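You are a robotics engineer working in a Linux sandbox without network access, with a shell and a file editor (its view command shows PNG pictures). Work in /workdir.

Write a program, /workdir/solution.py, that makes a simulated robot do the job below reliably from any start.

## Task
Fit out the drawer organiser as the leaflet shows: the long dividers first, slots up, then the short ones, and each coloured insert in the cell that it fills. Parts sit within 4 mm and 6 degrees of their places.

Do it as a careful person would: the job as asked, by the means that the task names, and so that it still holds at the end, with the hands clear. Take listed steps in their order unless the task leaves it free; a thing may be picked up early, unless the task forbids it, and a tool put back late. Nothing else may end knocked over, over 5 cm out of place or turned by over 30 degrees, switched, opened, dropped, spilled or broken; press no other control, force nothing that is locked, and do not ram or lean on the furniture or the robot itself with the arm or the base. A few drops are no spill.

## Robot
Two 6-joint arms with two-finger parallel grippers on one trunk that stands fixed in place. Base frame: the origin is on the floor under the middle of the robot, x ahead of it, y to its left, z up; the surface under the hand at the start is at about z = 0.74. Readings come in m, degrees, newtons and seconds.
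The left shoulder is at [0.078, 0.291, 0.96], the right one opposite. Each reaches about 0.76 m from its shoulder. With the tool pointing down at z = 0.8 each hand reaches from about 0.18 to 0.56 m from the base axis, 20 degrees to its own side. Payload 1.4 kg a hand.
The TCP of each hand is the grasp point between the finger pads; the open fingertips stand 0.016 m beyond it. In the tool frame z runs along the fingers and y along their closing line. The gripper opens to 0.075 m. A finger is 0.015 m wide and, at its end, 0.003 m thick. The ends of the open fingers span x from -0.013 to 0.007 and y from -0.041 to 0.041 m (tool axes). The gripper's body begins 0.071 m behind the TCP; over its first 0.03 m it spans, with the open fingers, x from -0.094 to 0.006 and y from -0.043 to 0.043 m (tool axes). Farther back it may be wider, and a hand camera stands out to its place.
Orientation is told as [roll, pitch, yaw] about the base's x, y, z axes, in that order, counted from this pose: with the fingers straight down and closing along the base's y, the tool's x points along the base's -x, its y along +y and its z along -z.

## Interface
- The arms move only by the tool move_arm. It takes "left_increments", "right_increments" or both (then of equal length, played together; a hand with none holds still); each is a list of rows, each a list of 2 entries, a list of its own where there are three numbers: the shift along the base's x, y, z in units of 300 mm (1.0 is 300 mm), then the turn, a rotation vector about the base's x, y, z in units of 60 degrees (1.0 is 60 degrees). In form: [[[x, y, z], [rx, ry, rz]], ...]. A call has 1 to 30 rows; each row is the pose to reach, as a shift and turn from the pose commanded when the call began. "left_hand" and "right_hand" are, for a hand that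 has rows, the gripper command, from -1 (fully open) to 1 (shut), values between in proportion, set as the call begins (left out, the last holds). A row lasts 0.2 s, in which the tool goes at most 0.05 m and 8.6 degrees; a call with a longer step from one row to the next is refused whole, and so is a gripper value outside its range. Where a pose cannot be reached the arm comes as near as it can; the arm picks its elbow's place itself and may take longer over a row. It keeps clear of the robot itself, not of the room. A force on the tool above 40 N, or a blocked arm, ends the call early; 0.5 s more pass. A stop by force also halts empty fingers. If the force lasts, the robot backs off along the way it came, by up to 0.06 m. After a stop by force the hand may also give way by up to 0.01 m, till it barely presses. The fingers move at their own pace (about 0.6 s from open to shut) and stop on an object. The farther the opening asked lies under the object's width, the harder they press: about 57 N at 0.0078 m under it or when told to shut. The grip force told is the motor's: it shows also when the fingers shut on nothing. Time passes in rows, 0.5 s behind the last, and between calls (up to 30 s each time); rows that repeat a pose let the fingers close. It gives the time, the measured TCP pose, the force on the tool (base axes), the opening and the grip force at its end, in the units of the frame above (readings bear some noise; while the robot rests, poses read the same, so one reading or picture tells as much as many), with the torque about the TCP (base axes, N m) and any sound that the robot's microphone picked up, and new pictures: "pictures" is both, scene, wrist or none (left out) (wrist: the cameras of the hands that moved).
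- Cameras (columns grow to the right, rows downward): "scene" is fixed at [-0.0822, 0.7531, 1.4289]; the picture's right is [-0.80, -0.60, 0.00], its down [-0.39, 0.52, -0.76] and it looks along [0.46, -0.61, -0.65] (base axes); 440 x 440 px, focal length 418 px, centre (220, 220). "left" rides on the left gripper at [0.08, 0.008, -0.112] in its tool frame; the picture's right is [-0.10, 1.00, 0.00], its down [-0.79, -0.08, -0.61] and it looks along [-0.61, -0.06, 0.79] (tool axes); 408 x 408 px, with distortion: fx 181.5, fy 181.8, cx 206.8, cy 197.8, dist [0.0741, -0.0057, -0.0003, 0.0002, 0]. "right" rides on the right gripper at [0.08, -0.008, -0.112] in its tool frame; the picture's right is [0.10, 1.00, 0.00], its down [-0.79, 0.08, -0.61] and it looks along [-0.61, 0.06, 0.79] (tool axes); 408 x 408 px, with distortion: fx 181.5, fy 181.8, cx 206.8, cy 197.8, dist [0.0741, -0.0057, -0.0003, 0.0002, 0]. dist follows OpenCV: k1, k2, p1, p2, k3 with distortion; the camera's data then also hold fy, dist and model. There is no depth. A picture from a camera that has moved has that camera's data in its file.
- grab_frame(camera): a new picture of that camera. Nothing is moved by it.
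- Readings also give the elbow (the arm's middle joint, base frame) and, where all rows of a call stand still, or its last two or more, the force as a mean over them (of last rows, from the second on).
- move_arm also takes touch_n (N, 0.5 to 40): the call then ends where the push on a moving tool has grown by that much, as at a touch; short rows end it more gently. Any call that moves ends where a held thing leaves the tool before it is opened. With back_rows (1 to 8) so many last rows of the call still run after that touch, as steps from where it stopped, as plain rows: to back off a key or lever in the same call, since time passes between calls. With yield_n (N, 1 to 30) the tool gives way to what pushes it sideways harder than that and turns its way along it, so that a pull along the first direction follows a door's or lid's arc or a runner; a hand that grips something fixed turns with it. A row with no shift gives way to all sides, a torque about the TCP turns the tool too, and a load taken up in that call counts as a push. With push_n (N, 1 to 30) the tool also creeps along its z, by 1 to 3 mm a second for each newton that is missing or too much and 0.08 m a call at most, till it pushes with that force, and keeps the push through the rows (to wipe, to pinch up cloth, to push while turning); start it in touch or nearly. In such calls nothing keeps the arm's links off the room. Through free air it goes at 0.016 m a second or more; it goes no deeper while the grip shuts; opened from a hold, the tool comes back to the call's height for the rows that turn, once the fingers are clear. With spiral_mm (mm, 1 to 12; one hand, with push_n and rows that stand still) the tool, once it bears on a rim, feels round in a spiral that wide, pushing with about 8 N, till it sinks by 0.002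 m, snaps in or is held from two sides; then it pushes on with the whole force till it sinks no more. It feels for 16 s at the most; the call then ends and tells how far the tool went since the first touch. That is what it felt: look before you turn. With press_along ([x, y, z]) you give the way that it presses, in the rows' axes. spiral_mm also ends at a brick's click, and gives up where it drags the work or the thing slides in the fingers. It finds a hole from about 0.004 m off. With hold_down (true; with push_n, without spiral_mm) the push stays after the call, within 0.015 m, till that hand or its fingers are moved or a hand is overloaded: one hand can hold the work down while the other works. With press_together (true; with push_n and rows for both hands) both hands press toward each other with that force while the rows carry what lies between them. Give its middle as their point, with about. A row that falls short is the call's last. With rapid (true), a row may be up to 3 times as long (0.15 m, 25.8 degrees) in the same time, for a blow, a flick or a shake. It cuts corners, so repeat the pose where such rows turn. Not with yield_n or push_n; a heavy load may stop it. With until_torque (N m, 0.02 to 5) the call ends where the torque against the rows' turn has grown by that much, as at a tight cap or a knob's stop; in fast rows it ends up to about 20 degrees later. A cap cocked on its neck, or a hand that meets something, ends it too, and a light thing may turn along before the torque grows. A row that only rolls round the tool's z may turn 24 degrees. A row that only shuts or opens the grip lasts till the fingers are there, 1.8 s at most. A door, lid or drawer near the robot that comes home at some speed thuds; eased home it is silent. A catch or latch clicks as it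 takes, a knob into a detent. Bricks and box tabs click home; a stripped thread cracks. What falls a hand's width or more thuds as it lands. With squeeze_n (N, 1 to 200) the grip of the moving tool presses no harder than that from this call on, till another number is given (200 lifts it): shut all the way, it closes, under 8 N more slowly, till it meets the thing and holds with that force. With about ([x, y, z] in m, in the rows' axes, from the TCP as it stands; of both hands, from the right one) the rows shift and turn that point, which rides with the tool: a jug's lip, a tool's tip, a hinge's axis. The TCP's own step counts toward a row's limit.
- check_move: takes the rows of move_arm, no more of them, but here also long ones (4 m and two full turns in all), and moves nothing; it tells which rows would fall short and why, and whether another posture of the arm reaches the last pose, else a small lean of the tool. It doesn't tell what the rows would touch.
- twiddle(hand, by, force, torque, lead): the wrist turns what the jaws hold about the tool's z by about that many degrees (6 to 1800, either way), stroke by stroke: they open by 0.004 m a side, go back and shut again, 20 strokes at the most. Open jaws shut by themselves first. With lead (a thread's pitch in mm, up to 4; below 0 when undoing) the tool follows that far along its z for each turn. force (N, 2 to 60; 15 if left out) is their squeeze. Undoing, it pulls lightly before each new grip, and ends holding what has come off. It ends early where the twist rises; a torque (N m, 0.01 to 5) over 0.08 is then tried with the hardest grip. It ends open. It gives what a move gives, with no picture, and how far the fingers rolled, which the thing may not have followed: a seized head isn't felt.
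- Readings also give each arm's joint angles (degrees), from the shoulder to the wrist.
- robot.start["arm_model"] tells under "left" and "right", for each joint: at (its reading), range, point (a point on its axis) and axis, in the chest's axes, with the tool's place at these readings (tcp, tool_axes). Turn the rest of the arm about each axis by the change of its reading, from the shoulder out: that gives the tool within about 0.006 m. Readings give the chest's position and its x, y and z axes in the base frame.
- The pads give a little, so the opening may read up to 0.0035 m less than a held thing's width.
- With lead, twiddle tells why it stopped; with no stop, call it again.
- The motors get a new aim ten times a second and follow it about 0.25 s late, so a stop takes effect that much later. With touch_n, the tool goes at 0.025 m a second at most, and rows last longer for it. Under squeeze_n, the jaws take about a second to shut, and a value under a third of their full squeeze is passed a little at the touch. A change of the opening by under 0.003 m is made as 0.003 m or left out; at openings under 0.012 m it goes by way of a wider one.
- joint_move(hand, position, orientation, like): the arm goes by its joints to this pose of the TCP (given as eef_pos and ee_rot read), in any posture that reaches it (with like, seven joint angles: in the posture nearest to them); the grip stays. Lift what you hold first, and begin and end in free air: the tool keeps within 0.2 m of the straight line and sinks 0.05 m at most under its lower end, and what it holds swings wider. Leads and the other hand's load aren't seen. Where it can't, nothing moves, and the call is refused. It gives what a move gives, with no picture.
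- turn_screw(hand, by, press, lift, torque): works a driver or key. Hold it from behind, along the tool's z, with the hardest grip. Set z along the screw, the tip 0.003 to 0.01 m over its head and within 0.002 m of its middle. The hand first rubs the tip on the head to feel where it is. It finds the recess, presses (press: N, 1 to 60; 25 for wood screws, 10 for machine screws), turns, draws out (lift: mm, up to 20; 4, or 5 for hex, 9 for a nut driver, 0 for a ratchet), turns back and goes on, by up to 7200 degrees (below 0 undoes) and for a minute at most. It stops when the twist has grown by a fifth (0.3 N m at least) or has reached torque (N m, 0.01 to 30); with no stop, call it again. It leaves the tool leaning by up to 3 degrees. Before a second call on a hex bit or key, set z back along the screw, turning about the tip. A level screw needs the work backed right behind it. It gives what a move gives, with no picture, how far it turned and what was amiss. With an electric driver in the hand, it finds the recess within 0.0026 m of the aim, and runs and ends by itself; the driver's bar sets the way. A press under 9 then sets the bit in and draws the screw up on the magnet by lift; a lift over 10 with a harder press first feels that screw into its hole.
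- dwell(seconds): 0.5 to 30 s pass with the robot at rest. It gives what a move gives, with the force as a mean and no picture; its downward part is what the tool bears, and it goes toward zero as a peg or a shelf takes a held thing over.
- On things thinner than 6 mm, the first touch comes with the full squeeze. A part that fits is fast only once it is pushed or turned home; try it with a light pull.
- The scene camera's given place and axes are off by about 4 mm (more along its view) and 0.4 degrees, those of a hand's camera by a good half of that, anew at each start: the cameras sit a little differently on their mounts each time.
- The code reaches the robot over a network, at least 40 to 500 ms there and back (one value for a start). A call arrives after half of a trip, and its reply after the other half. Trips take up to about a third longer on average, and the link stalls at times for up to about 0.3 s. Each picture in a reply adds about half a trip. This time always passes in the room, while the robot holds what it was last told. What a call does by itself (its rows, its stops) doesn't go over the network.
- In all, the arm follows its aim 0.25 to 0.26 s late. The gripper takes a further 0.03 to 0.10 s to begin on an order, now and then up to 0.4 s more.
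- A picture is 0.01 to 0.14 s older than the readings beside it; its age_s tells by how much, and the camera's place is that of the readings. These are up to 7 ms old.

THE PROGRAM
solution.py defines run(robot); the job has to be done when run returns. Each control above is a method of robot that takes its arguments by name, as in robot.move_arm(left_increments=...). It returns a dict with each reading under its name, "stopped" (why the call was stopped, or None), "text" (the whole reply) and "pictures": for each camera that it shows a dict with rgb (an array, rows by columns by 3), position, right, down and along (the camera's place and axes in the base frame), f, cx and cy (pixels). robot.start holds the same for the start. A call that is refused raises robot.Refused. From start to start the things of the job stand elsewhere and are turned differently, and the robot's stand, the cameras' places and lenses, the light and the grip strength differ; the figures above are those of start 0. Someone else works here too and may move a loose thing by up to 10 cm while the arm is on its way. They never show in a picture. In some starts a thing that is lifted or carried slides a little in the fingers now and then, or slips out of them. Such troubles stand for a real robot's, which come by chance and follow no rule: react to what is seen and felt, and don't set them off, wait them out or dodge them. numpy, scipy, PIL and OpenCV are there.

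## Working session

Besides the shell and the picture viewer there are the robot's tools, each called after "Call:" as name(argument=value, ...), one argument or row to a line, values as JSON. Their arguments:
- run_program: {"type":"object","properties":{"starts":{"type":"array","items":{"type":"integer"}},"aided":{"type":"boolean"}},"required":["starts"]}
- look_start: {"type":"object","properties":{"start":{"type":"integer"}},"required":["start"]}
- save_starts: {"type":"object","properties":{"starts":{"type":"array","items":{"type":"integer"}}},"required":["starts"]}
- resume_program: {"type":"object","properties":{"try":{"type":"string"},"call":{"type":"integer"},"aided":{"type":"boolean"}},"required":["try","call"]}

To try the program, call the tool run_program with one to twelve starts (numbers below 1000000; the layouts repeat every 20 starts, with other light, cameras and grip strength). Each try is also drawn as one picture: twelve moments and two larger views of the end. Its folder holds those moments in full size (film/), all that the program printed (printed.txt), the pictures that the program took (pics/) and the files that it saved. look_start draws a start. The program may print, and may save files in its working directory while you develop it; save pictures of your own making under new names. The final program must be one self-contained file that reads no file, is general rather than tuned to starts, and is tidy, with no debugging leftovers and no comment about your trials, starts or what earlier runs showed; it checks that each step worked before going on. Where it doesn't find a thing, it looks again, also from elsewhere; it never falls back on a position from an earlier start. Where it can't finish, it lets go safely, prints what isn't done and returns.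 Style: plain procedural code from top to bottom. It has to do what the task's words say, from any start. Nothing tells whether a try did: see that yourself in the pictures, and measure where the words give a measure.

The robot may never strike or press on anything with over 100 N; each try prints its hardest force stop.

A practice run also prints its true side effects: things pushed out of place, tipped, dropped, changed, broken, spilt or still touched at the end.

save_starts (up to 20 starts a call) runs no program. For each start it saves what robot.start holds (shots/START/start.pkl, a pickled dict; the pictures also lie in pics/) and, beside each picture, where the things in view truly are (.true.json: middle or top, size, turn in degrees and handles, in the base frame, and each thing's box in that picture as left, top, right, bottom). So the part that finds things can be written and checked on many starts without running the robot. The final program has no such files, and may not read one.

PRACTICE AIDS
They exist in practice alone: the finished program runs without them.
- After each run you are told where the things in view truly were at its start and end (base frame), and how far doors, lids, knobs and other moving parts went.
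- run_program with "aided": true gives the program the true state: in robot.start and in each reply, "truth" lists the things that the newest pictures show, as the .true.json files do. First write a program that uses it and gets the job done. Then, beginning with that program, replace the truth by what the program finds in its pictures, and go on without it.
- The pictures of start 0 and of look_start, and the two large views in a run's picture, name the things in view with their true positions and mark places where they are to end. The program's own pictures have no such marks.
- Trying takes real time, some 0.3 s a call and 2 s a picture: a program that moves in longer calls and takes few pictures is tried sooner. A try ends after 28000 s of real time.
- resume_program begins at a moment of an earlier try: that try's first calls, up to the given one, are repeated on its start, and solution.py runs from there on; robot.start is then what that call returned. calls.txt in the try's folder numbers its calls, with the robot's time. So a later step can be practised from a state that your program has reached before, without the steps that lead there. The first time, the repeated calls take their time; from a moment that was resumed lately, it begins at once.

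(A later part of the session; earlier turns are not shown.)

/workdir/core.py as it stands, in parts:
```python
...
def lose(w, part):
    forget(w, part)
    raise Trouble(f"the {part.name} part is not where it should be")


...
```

Call:
run_program(
  starts=[0,3,4,5,9,11,16,19],
  aided=true,
)

```text
start 0: the program ran to its end; ended at 484 s after 326 calls; force stops 0; side effects: none; picture: runs/032_start0/film.png
truly, at the start (base frame, m): bamboo case middle [0.383, 0.053, 0.769], turned -89.0 degrees; long divider middle [0.437, 0.495, 0.774], turned -9.0 degrees; long divider middle [0.429, 0.447, 0.774], turned 171.0 degrees; short divider middle [0.421, 0.4, 0.774], turned -9.0 degrees; short divider middle [0.413, 0.353, 0.774], turned -9.0 degrees; short divider middle [0.405, 0.305, 0.774], turned 171.0 degrees; red insert middle [0.388, -0.225, 0.783], turned -133.0 degrees; yellow insert middle [0.538, -0.366, 0.783], turned 140.0 degrees; green insert middle [0.381, -0.341, 0.783], turned 123.0 degrees; blue insert middle [0.565, -0.217, 0.78], turned 82.0 degrees; bin board middle [0.424, -0.25, 0.744], turned -92.0 degrees; divider board middle [0.421, 0.4, 0.752], turned -99.0 degrees; leaflet middle [0.722, 0.057, 0.873], turned -90.0 degrees
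truly, at the end (base frame, m): bamboo case middle [0.383, 0.053, 0.769], turned -89.0 degrees; long divider middle [0.402, 0.053, 0.773], turned -89.0 degrees; long divider middle [0.327, 0.052, 0.773], turned -89.0 degrees; short divider middle [0.385, -0.003, 0.773], turned 1.0 degrees; short divider middle [0.383, 0.081, 0.773], turned 1.0 degrees; short divider middle [0.381, 0.153, 0.773], turned 1.0 degrees; red insert middle [0.388, -0.225, 0.783], turned -133.0 degrees; yellow insert middle [0.538, -0.366, 0.783], turned 140.0 degrees; green insert middle [0.381, -0.341, 0.783], turned 123.0 degrees; blue insert middle [0.565, -0.217, 0.78], turned 82.0 degrees; bin board middle [0.424, -0.25, 0.744], turned -92.0 degrees; divider board middle [0.421, 0.4, 0.752], turned -99.0 degrees

start 3: the program ran to its end; ended at 495 s after 307 calls; force stops 0; side effects: none; picture: runs/032_start3/film.png
truly, at the start (base frame, m): bamboo case middle [0.414, -0.024, 0.769], turned -92.0 degrees; long divider middle [0.399, 0.408, 0.774], turned 7.0 degrees; long divider middle [0.405, 0.361, 0.774], turned -173.0 degrees; short divider middle [0.41, 0.313, 0.774], turned 7.0 degrees; short divider middle [0.416, 0.265, 0.774], turned 7.0 degrees; short divider middle [0.421, 0.218, 0.774], turned -173.0 degrees; red insert middle [0.407, -0.355, 0.783], turned -172.0 degrees; yellow insert middle [0.538, -0.363, 0.783], turned 46.0 degrees; green insert middle [0.288, -0.454, 0.778], turned -56.0 degrees; blue insert middle [0.512, -0.259, 0.783], turned -17.0 degrees; bin board middle [0.444, -0.374, 0.744], turned -80.0 degrees; divider board middle [0.41, 0.313, 0.752], turned -83.0 degrees
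truly, at the end (base frame, m): bamboo case middle [0.414, -0.024, 0.769], turned -92.0 degrees; long divider middle [0.358, -0.022, 0.773], turned -92.0 degrees; long divider middle [0.433, -0.024, 0.773], turned -92.0 degrees; short divider middle [0.417, 0.076, 0.773], turned -2.0 degrees; short divider middle [0.415, 0.005, 0.773], turned -2.0 degrees; short divider middle [0.413, -0.079, 0.773], turned -2.0 degrees; red insert middle [0.407, -0.355, 0.783], turned -172.0 degrees; yellow insert middle [0.538, -0.363, 0.783], turned 46.0 degrees; green insert middle [0.288, -0.454, 0.778], turned -56.0 degrees; blue insert middle [0.512, -0.259, 0.783], turned -17.0 degrees; divider board middle [0.41, 0.313, 0.752], turned -83.0 degrees; bin board middle [0.444, -0.374, 0.744], turned -80.0 degrees

start 4: the program ran to its end; ended at 1073 s after 709 calls; force stops 0; side effects: none; picture: runs/032_start4/film.png
truly, at the start (base frame, m): bamboo case middle [0.402, 0.073, 0.769], turned -5.0 degrees; long divider middle [0.401, 0.493, 0.774], turned 0.0 degrees; long divider middle [0.402, 0.445, 0.774], turned -180.0 degrees; short divider middle [0.402, 0.397, 0.774], turned 0.0 degrees; short divider middle [0.402, 0.349, 0.774], turned 0.0 degrees; short divider middle [0.402, 0.301, 0.774], turned -180.0 degrees; red insert middle [0.42, -0.359, 0.783], turned 2.0 degrees; yellow insert middle [0.506, -0.316, 0.783], turned 111.0 degrees; green insert middle [0.342, -0.371, 0.783], turned 104.0 degrees; blue insert middle [0.472, -0.157, 0.783], turned 159.0 degrees; bin board middle [0.402, -0.267, 0.744], turned -83.0 degrees; divider board middle [0.402, 0.397, 0.752], turned -90.0 degrees
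truly, at the end (base frame, m): bamboo case middle [0.359, 0.093, 0.769], turned -4.0 degrees; long divider middle [0.36, 0.113, 0.773], turned -4.0 degrees; long divider middle [0.355, 0.038, 0.773], turned -4.0 degrees; short divider middle [0.33, 0.096, 0.779], turned 86.0 degrees; short divider middle [0.26, 0.101, 0.779], turned 86.0 degrees; short divider middle [0.352, 0.069, 0.751], turned 176.0 degrees; red insert middle [0.42, -0.359, 0.783], turned 2.0 degrees; yellow insert middle [0.506, -0.316, 0.783], turned 111.0 degrees; green insert middle [0.342, -0.371, 0.783], turned 104.0 degrees; blue insert middle [0.472, -0.157, 0.783], turned 159.0 degrees; bin board middle [0.402, -0.267, 0.744], turned -83.0 degrees; divider board middle [0.402, 0.397, 0.752], turned -90.0 degrees

start 5: the program ran to its end; ended at 586 s after 337 calls; force stops 0; side effects: none; picture: runs/032_start5/film.png
truly, at the start (base frame, m): bamboo case middle [0.428, -0.035, 0.769], turned 85.0 degrees; long divider middle [0.412, 0.406, 0.774], turned 7.0 degrees; long divider middle [0.417, 0.358, 0.774], turned -173.0 degrees; short divider middle [0.423, 0.31, 0.774], turned 7.0 degrees; short divider middle [0.428, 0.263, 0.774], turned 7.0 degrees; short divider middle [0.434, 0.215, 0.774], turned -173.0 degrees; red insert middle [0.475, -0.287, 0.783], turned 143.0 degrees; yellow insert middle [0.557, -0.427, 0.782], turned 135.0 degrees; green insert middle [0.29, -0.399, 0.782], turned 13.0 degrees; blue insert middle [0.453, -0.485, 0.781], turned 78.0 degrees; divider board middle [0.423, 0.31, 0.752], turned -83.0 degrees; bin board middle [0.425, -0.354, 0.744], turned -93.0 degrees
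truly, at the end (base frame, m): bamboo case middle [0.428, -0.035, 0.769], turned 85.0 degrees; long divider middle [0.409, -0.033, 0.773], turned 85.0 degrees; long divider middle [0.484, -0.04, 0.773], turned 85.0 degrees; short divider middle [0.418, -0.135, 0.773], turned 174.0 degrees; short divider middle [0.433, 0.021, 0.773], turned 174.0 degrees; short divider middle [0.425, -0.064, 0.773], turned 174.0 degrees; red insert middle [0.475, -0.287, 0.783], turned 143.0 degrees; yellow insert middle [0.557, -0.427, 0.782], turned 135.0 degrees; green insert middle [0.29, -0.399, 0.782], turned 13.0 degrees; blue insert middle [0.453, -0.485, 0.781], turned 78.0 degrees; divider board middle [0.423, 0.311, 0.752], turned -83.0 degrees; bin board middle [0.425, -0.354, 0.744], turned -93.0 degrees; leaflet middle [0.725, -0.101, 0.873], turned -98.0 degrees

start 9: the program ran to its end; ended at 627 s after 360 calls; force stops 0; side effects: none; picture: runs/032_start9/film.png
truly, at the start (base frame, m): bamboo case middle [0.395, 0.009, 0.769], turned 11.0 degrees; long divider middle [0.438, 0.432, 0.774], turned -17.0 degrees; long divider middle [0.424, 0.386, 0.774], turned 163.0 degrees; short divider middle [0.41, 0.34, 0.774], turned -17.0 degrees; short divider middle [0.396, 0.294, 0.774], turned -17.0 degrees; short divider middle [0.382, 0.248, 0.774], turned 163.0 degrees; red insert middle [0.432, -0.238, 0.783], turned -104.0 degrees; yellow insert middle [0.462, -0.379, 0.783], turned 96.0 degrees; green insert middle [0.298, -0.406, 0.781], turned 173.0 degrees; blue insert middle [0.353, -0.326, 0.783], turned 178.0 degrees; divider board middle [0.41, 0.34, 0.752], turned -107.0 degrees; bin board middle [0.444, -0.342,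 0.744], turned -97.0 degrees
truly, at the end (base frame, m): bamboo case middle [0.395, 0.009, 0.769], turned 11.0 degrees; long divider middle [0.392, 0.027, 0.773], turned 11.0 degrees; long divider middle [0.406, -0.046, 0.773], turned 11.0 degrees; short divider middle [0.45, 0.019, 0.773], turned 101.0 degrees; short divider middle [0.367, 0.003, 0.773], turned 101.0 degrees; short divider middle [0.298, -0.011, 0.773], turned 101.0 degrees; red insert middle [0.432, -0.238, 0.783], turned -104.0 degrees; yellow insert middle [0.462, -0.379, 0.783], turned 96.0 degrees; green insert middle [0.298, -0.406, 0.781], turned 173.0 degrees; blue insert middle [0.353, -0.326, 0.783], turned 178.0 degrees; divider board middle [0.41, 0.34, 0.752], turned -107.0 degrees; bin board middle [0.444, -0.342, 0.744], turned -97.0 degrees

start 11: the program ran to its end; ended at 549 s after 326 calls; force stops 0; side effects: none; picture: runs/032_start11/film.png
truly, at the start (base frame, m): bamboo case middle [0.404, -0.096, 0.769], turned -178.0 degrees; long divider middle [0.436, 0.331, 0.774], turned -2.0 degrees; long divider middle [0.434, 0.283, 0.774], turned 178.0 degrees; short divider middle [0.433, 0.235, 0.774], turned -2.0 degrees; short divider middle [0.432, 0.187, 0.774], turned -2.0 degrees; short divider middle [0.43, 0.139, 0.774], turned 178.0 degrees; red insert middle [0.304, -0.326, 0.783], turned -140.0 degrees; yellow insert middle [0.498, -0.529, 0.783], turned 62.0 degrees; green insert middle [0.317, -0.504, 0.783], turned 29.0 degrees; blue insert middle [0.51, -0.416, 0.783], turned 175.0 degrees; divider board middle [0.433, 0.235, 0.752], turned -92.0 degrees; bin board middle [0.406, -0.419, 0.744], turned -107.0 degrees
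truly, at the end (base frame, m): bamboo case middle [0.404, -0.096, 0.769], turned -178.0 degrees; long divider middle [0.405, -0.115, 0.773], turned -178.0 degrees; long divider middle [0.402, -0.04, 0.773], turned -178.0 degrees; short divider middle [0.348, -0.099, 0.773], turned -88.0 degrees; short divider middle [0.433, -0.095, 0.773], turned -88.0 degrees; short divider middle [0.504, -0.092, 0.773], turned -88.0 degrees; red insert middle [0.304, -0.326, 0.783], turned -140.0 degrees; yellow insert middle [0.498, -0.529, 0.783], turned 62.0 degrees; green insert middle [0.317, -0.504, 0.783], turned 29.0 degrees; blue insert middle [0.51, -0.416, 0.783], turned 175.0 degrees; divider board middle [0.433, 0.235, 0.752], turned -92.0 degrees; bin board middle [0.406, -0.419, 0.744], turned -107.0 degrees; leaflet middle [0.718, -0.09, 0.873], turned -90.0 degrees

start 16: the program ran to its end; ended at 562 s after 370 calls; force stops 0; side effects: none; picture: runs/032_start16/film.png
truly, at the start (base frame, m): bamboo case middle [0.451, -0.124, 0.769], turned -88.0 degrees; long divider middle [0.455, 0.302, 0.774], turned -2.0 degrees; long divider middle [0.454, 0.254, 0.774], turned 178.0 degrees; short divider middle [0.453, 0.206, 0.774], turned -2.0 degrees; short divider middle [0.451, 0.158, 0.774], turned -2.0 degrees; short divider middle [0.45, 0.11, 0.774], turned 178.0 degrees; red insert middle [0.467, -0.395, 0.783], turned -41.0 degrees; yellow insert middle [0.557, -0.565, 0.783], turned 138.0 degrees; green insert middle [0.442, -0.518, 0.783], turned -125.0 degrees; blue insert middle [0.589, -0.369, 0.783], turned 25.0 degrees; divider board middle [0.453, 0.206, 0.752], turned -92.0 degrees; bin board middle [0.469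, -0.45, 0.744], turned -100.0 degrees
truly, at the end (base frame, m): bamboo case middle [0.451, -0.124, 0.769], turned -88.0 degrees; long divider middle [0.47, -0.124, 0.773], turned -88.0 degrees; long divider middle [0.395, -0.126, 0.773], turned -88.0 degrees; short divider middle [0.448, -0.025, 0.773], turned 2.0 degrees; short divider middle [0.45, -0.096, 0.773], turned 2.0 degrees; short divider middle [0.453, -0.18, 0.773], turned 2.0 degrees; red insert middle [0.467, -0.395, 0.783], turned -41.0 degrees; yellow insert middle [0.557, -0.565, 0.783], turned 138.0 degrees; green insert middle [0.442, -0.518, 0.783], turned -125.0 degrees; blue insert middle [0.589, -0.369, 0.783], turned 25.0 degrees; divider board middle [0.453, 0.206, 0.752], turned -92.0 degrees; bin board middle [0.469, -0.45, 0.744], turned -100.0 degrees

start 19: the program ran to its end; ended at 866 s after 454 calls; force stops 0; side effects: none; picture: runs/032_start19/film.png
truly, at the start (base frame, m): bamboo case middle [0.498, -0.037, 0.769], turned 81.0 degrees; long divider middle [0.451, 0.401, 0.774], turned 6.0 degrees; long divider middle [0.456, 0.353, 0.774], turned -174.0 degrees; short divider middle [0.461, 0.306, 0.774], turned 6.0 degrees; short divider middle [0.466, 0.258, 0.774], turned 6.0 degrees; short divider middle [0.471, 0.21, 0.774], turned -174.0 degrees; red insert middle [0.454, -0.288, 0.783], turned 172.0 degrees; yellow insert middle [0.565, -0.428, 0.783], turned -160.0 degrees; green insert middle [0.402, -0.489, 0.782], turned -44.0 degrees; blue insert middle [0.549, -0.313, 0.783], turned -117.0 degrees; bin board middle [0.455, -0.369, 0.744], turned -94.0 degrees; divider board middle [0.461, 0.306, 0.752], turned -84.0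 degrees
truly, at the end (base frame, m): bamboo case middle [0.498, -0.037, 0.769], turned 81.0 degrees; long divider middle [0.553, -0.047, 0.773], turned 81.0 degrees; long divider middle [0.479, -0.034, 0.773], turned 81.0 degrees; short divider middle [0.494, -0.066, 0.773], turned 171.0 degrees; short divider middle [0.482, -0.136, 0.773], turned 171.0 degrees; short divider middle [0.475, 0.176, 0.751], turned -174.0 degrees; red insert middle [0.454, -0.288, 0.783], turned 172.0 degrees; yellow insert middle [0.565, -0.428, 0.783], turned -160.0 degrees; green insert middle [0.402, -0.489, 0.782], turned -44.0 degrees; blue insert middle [0.549, -0.313, 0.783], turned -117.0 degrees; divider board middle [0.461, 0.306, 0.752], turned -84.0 degrees; bin board middle [0.455, -0.369, 0.744], turned -94.0 degrees
```

```bash
cd /workdir && python3 summ.py 032 | sed 's/PRINT //g; s/is not where it should be/lost/g; s/RESULT CHECK.*open/open/' | cut -c1-1100
```

```text
032_start0 SLIDE long1 21 > l1R(3/1@75) SLIDE long0 22 l0L SLIDE short4 22 > > s4L SLIDE short3 25 s3L DROP short2 1.0 s2L open 0 | 326 calls, 515s, ns0
032_start3 DROP long1 0.3 [long lost]@53 {FOUND long1 [410. 246. 774.] hd -173 lean 0 off 1 -174.0 0}@72 > l1R SLIDE long0 21 l0L SLIDE short2 23 s2L SLIDE short3 20 s3L SLIDE short4 20 > s4R open 0 | 307 calls, 521s, ns1
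032_start4 SLIDE long1 25 > > l1L SLIDE long0 21 l0L DROP short4 1.0 [short lost]@156 {FOUND short4 [400. 155. 770.] hd -5 lean 46 off 108 175.0 90}@177 SLIDE short3 26 s3L s3L s3L s3L s3L s3L {MOVED bamboo case [0.401, 0.073, 0.769] -5.0 [0.372, 0.09, 0.807] -5.0}@427 {MOVED bamboo case [0.373, 0.089, 0.807] -5.0 [0.355, 0.096, 0.805] -4.0}@432 {MOVED bamboo case [0.355, 0.096, 0.805] -4.0 [0.359, 0.093, 0.769] -4.0}@433 s3L(2/1@432) s3L(3/1@483) s3L s3L SLIDE short2 24 s2L s2L(3/1@651) not done: a short divider is not in its place not done: a short divider is not in its place open 2 | 709 calls, 1175s, ns9
032_start5 SLIDE long1 22 l1L SLIDE long0 25 > l0R DROP short2 0.6 > s2R SLIDE short4 21 s4L(2/1@216) SLIDE short3 22 > s3R(2/2@276) open 0 | 337 calls, 595s, ns3
032_start9 SLIDE long1 25 l1L DROP long0 1.0 [long lost]@94 {FOUND long0 [404. 37. 776.] hd -10 lean 88 off 2 -10.0 88}@114 > l0L SLIDE short4 25 s4L SLIDE short3 22 > > s3L SLIDE short2 25 > > s2L open 0 | 360 calls, 631s, ns2
032_start11 SLIDE long1 25 l1L SLIDE long0 22 l0L DROP short4 0.6 [short lost]@139 {FOUND short4 [416. -3. 772.] hd -1 lean 4 off 2 179.0 0}@166 {SETDOWN short4}@186 s4R SLIDE short2 25 s2L SLIDE short3 21 s3L open 0 | 326 calls, 575s, ns1
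032_start16 SLIDE long1 22 > l1R DROP long0 0.3 [long lost]@111 {FOUND long0 [447. 174. 774.] hd -1 lean 0 off 1 -1.0 0}@143 > l0R SLIDE short2 21 s2L SLIDE short3 22 s3L SLIDE short4 25 > s4R open 0 | 370 calls, 586s, ns2
032_start19 SLIDE long0 26 > l0R SLIDE long1 21 l1L(2/2@116) SLIDE short3 21 > s3R SLIDE short2 26 > s2R DROP short4 0.3 [short lost]@295 {FOUND short4 [476. 178. 750.] hd -174 lean 70 off 2 -174.0 71}@317 [short lost]@317 {FOUND short4 [475. 178. 750.] hd -174 lean 70 off 2 -174.0 71}@346 [short lost]@346 {FOUND short4 [476. 177. 750.] hd -174 lean 70 off 2 -174.0 71}@387 [short lost]@387 {FOUND short4 [475. 177. 751.] hd -174 lean 70 off 1 -174.0 71}@405 [short lost]@405 {FOUND short4 [475. 178. 750.] hd -174 lean 70 off 2 -174.0 71}@424 [short lost]@424 {FOUND short4 [475. 177. 750.] hd -174 lean 70 off 2 -174.0 71}@442 not done: a short divider is not in its place open 1 | 454 calls, 840s, ns3
```

```bash
cd /workdir && grep -E "snap|FOUND|HUNT" runs/032_start19/log.txt | awk '$1>=300 && $1<=330' | cut -c1-70; grep -E "snap|FOUND|HUNT|TAKE" runs/032_start4/log.txt | awk '$1>=160 && $1<=185' | cut -c1-70; cat t44.py
```

```text
306 snap 95 right t=448 cam [ 19.9 -17.7 103. ]
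308 snap 96 left t=453 cam [33.8  9.7 94.8]
308 HUNT short4 [482.44 138.16 846.56]
311 snap 97 left t=459 cam [40.9 30.6 93.6]
313 snap 98 left t=464 cam [46.2 32.9 93.3]
315 snap 99 left t=468 cam [ 43.8  18.3 101.4]
317 snap 100 right t=474 cam [ 40.1 -19.4 107.2]
317 FOUND short4 [476. 178. 750.] hd -174 lean 70 off 2 -174.0 71
325 snap 101 right t=504 cam [ 42.9 -29.5  96.1]
327 snap 102 left t=508 cam [ 18.8  47.8 100.3]
327 HUNT short4 [476.2  177.84 750.43]
329 snap 103 left t=511 cam [49.4 36.4 92.8]
164 snap 55 left t=266 cam [ 45.9  38.6 100.3]
167 snap 56 left t=274 cam [ 28.6  14.1 105.6]
167 HUNT short4 [403.47  74.55 846.59]
169 snap 57 left t=277 cam [25.2 -2.5 95.8]
172 snap 58 left t=284 cam [38.4 27.6 92.7]
174 snap 59 left t=288 cam [30.6 22.7 93.6]
177 snap 60 right t=293 cam [46.1 -8.7 95.4]
177 FOUND short4 [400. 155. 770.] hd -5 lean 46 off 108 175.0 90
177 TAKE left short3 30,0,35/0:0
182 snap 61 left t=318 cam [35.2 35.4 96.9]
# replay every hunt found in the logs
from dbg import *
import re,os
NAMES={'long':'long divider','short':'short divider',**{c:c+' insert' for c in INSERTS}}
def hunts(pat):
    for f in sorted(glob.glob(f'runs/{pat}/log.txt')):
        cur=None
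        for l in open(f):
            a=l.split()
            if len(a)>2 and a[1]=='HUNT': cur=[a[2],[]]
            elif cur and len(a)>2 and a[1]=='snap': cur[1].append(int(a[2]))
            elif cur and len(a)>2 and a[1] in('FOUND','TROUBLE'): yield f.split('/')[1],cur[0],cur[1],l.strip();cur=None
def setup(run,name,ns):
    w,_=load(run,ns[-1]+1);part=w.dividers[int(name[-1])] if name[-1].isdigit() else w.kinds[name][0]
    put(w,part,None,0);sights=[];T=[]
    for n in ns:
        w1,v=load(run,n);w2,_=load(run,n+1)
        for h in HANDS: w2.arms[h].q,w2.arms[h].slack,w2.arms[h].lens=w1.arms[h].q,w1.arms[h].slack,w1.arms[h].lens
        v.camera=camera_pose(w2,v.hand);sights.append(clues(w,v,part));T+=w1.truth.get(NAMES[part.name],[])
    others=[pose_of(w,t)[:3,3] for t in w.kinds[part.name] if is_found(t)]
    t=max(T,key=lambda t:min([length(o-t['centre']) for o in others],default=1))
    return w,part,sights,t
def job(h):
    run,name,ns,line=h
    w,part,sights,t=setup(run,name,ns[-4:]);F=[];f0=fit_views
    core.fit_views=lambda *a:(F.append(f0(*a)),F[-1])[1]
    t0=time.time();b=pin_down(w,sights,part,part.last[:3,3]);core.fit_views=f0
    d=lambda f:1e3*length(f.pose[:3,3]-t['centre'])
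    show=lambda f:'off %.0f lean %.0f merit %.0f q%.2f g%d'%(d(f),lean(f.pose),f.merit,f.quality,f.good) if f else None
    return '%s %s tilt %s t%.0f | %s | hits %d+%d | best false %s'%(run,name,t['tilt'],time.time()-t0,show(b),sum(d(f)<5 for f in F[:2]),sum(d(f)<5 for f in F[2:]),show(max([f for f in F if d(f)>8],key=lambda f:f.merit,default=None)))
if __name__=='__main__':
    from multiprocessing import Pool
    H=[h for p in sys.argv[1:] for h in list(hunts(p))[:12] if 'FOUND' in h[3] and len(h[2])>=4]
    with Pool(2) as p:
        for o in p.imap(job,H): print(o,flush=True)
```

```bash
cd /workdir && ls && wc -l src/*.py && cat build.py
```

```text
all_truth.txt
an1.py
an2.py
an3.py
build.py
cal
col.py
core.py
dbg.py
dev_common.py
dev_drop.py
dev_jit.py
dev_resume.py
dev_run.py
dev_settle.py
dev_slide.py
dev_survey.py
dev_x.py
e1.py
e2.py
e3.py
e4.py
e5.py
explib.py
fits.pkl
fits0.pkl
ik.py
kin.py
loc.pkl
mont.py
o1.txt
o2.txt
pics
postures.pkl
runs
shots
solution.py
src
src_ctx2
src_ctx3
src_ctx4
src_ctx5
src_ctx6
src_ctx7
src_run026
src_run031
start0
sub.py
summ.py
t1.py
t10.py
t11.py
t12.py
t13.py
t14.py
t15.py
t16.py
t17.py
t18.py
t2.py
t20.py
t21.py
t22.py
t3.py
t30.py
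t31.py
t32.py
t33.py
t34.py
t35.py
t36.py
t37.py
t38.py
t39.py
t4.py
t40.py
t41.py
t42.py
t43.py
t44.py
t45.py
t46.py
t47.py
t48.py
t49.py
t5.py
t6.py
t7.py
t8.py
t9.py
v
vis0.py
xargs
   226 src/a_base.py
   143 src/b_shapes.py
   148 src/c_state.py
   219 src/d_vision.py
   133 src/e_body.py
   176 src/f_motion.py
   243 src/g_find.py
   135 src/gg_hunt.py
   245 src/h_plan.py
   403 src/i_work.py
  2071 total
import glob,sys
src=''.join(open(f).read() for f in sorted(glob.glob('src/*.py')))
open('core.py','w').write(src)
if len(sys.argv)>1 and sys.argv[1]=='final': open('solution.py','w').write(src.rstrip()+'\n')
elif len(sys.argv)>1: open('solution.py','w').write(src+''.join(open(f).read() for f in sys.argv[1:]))
```

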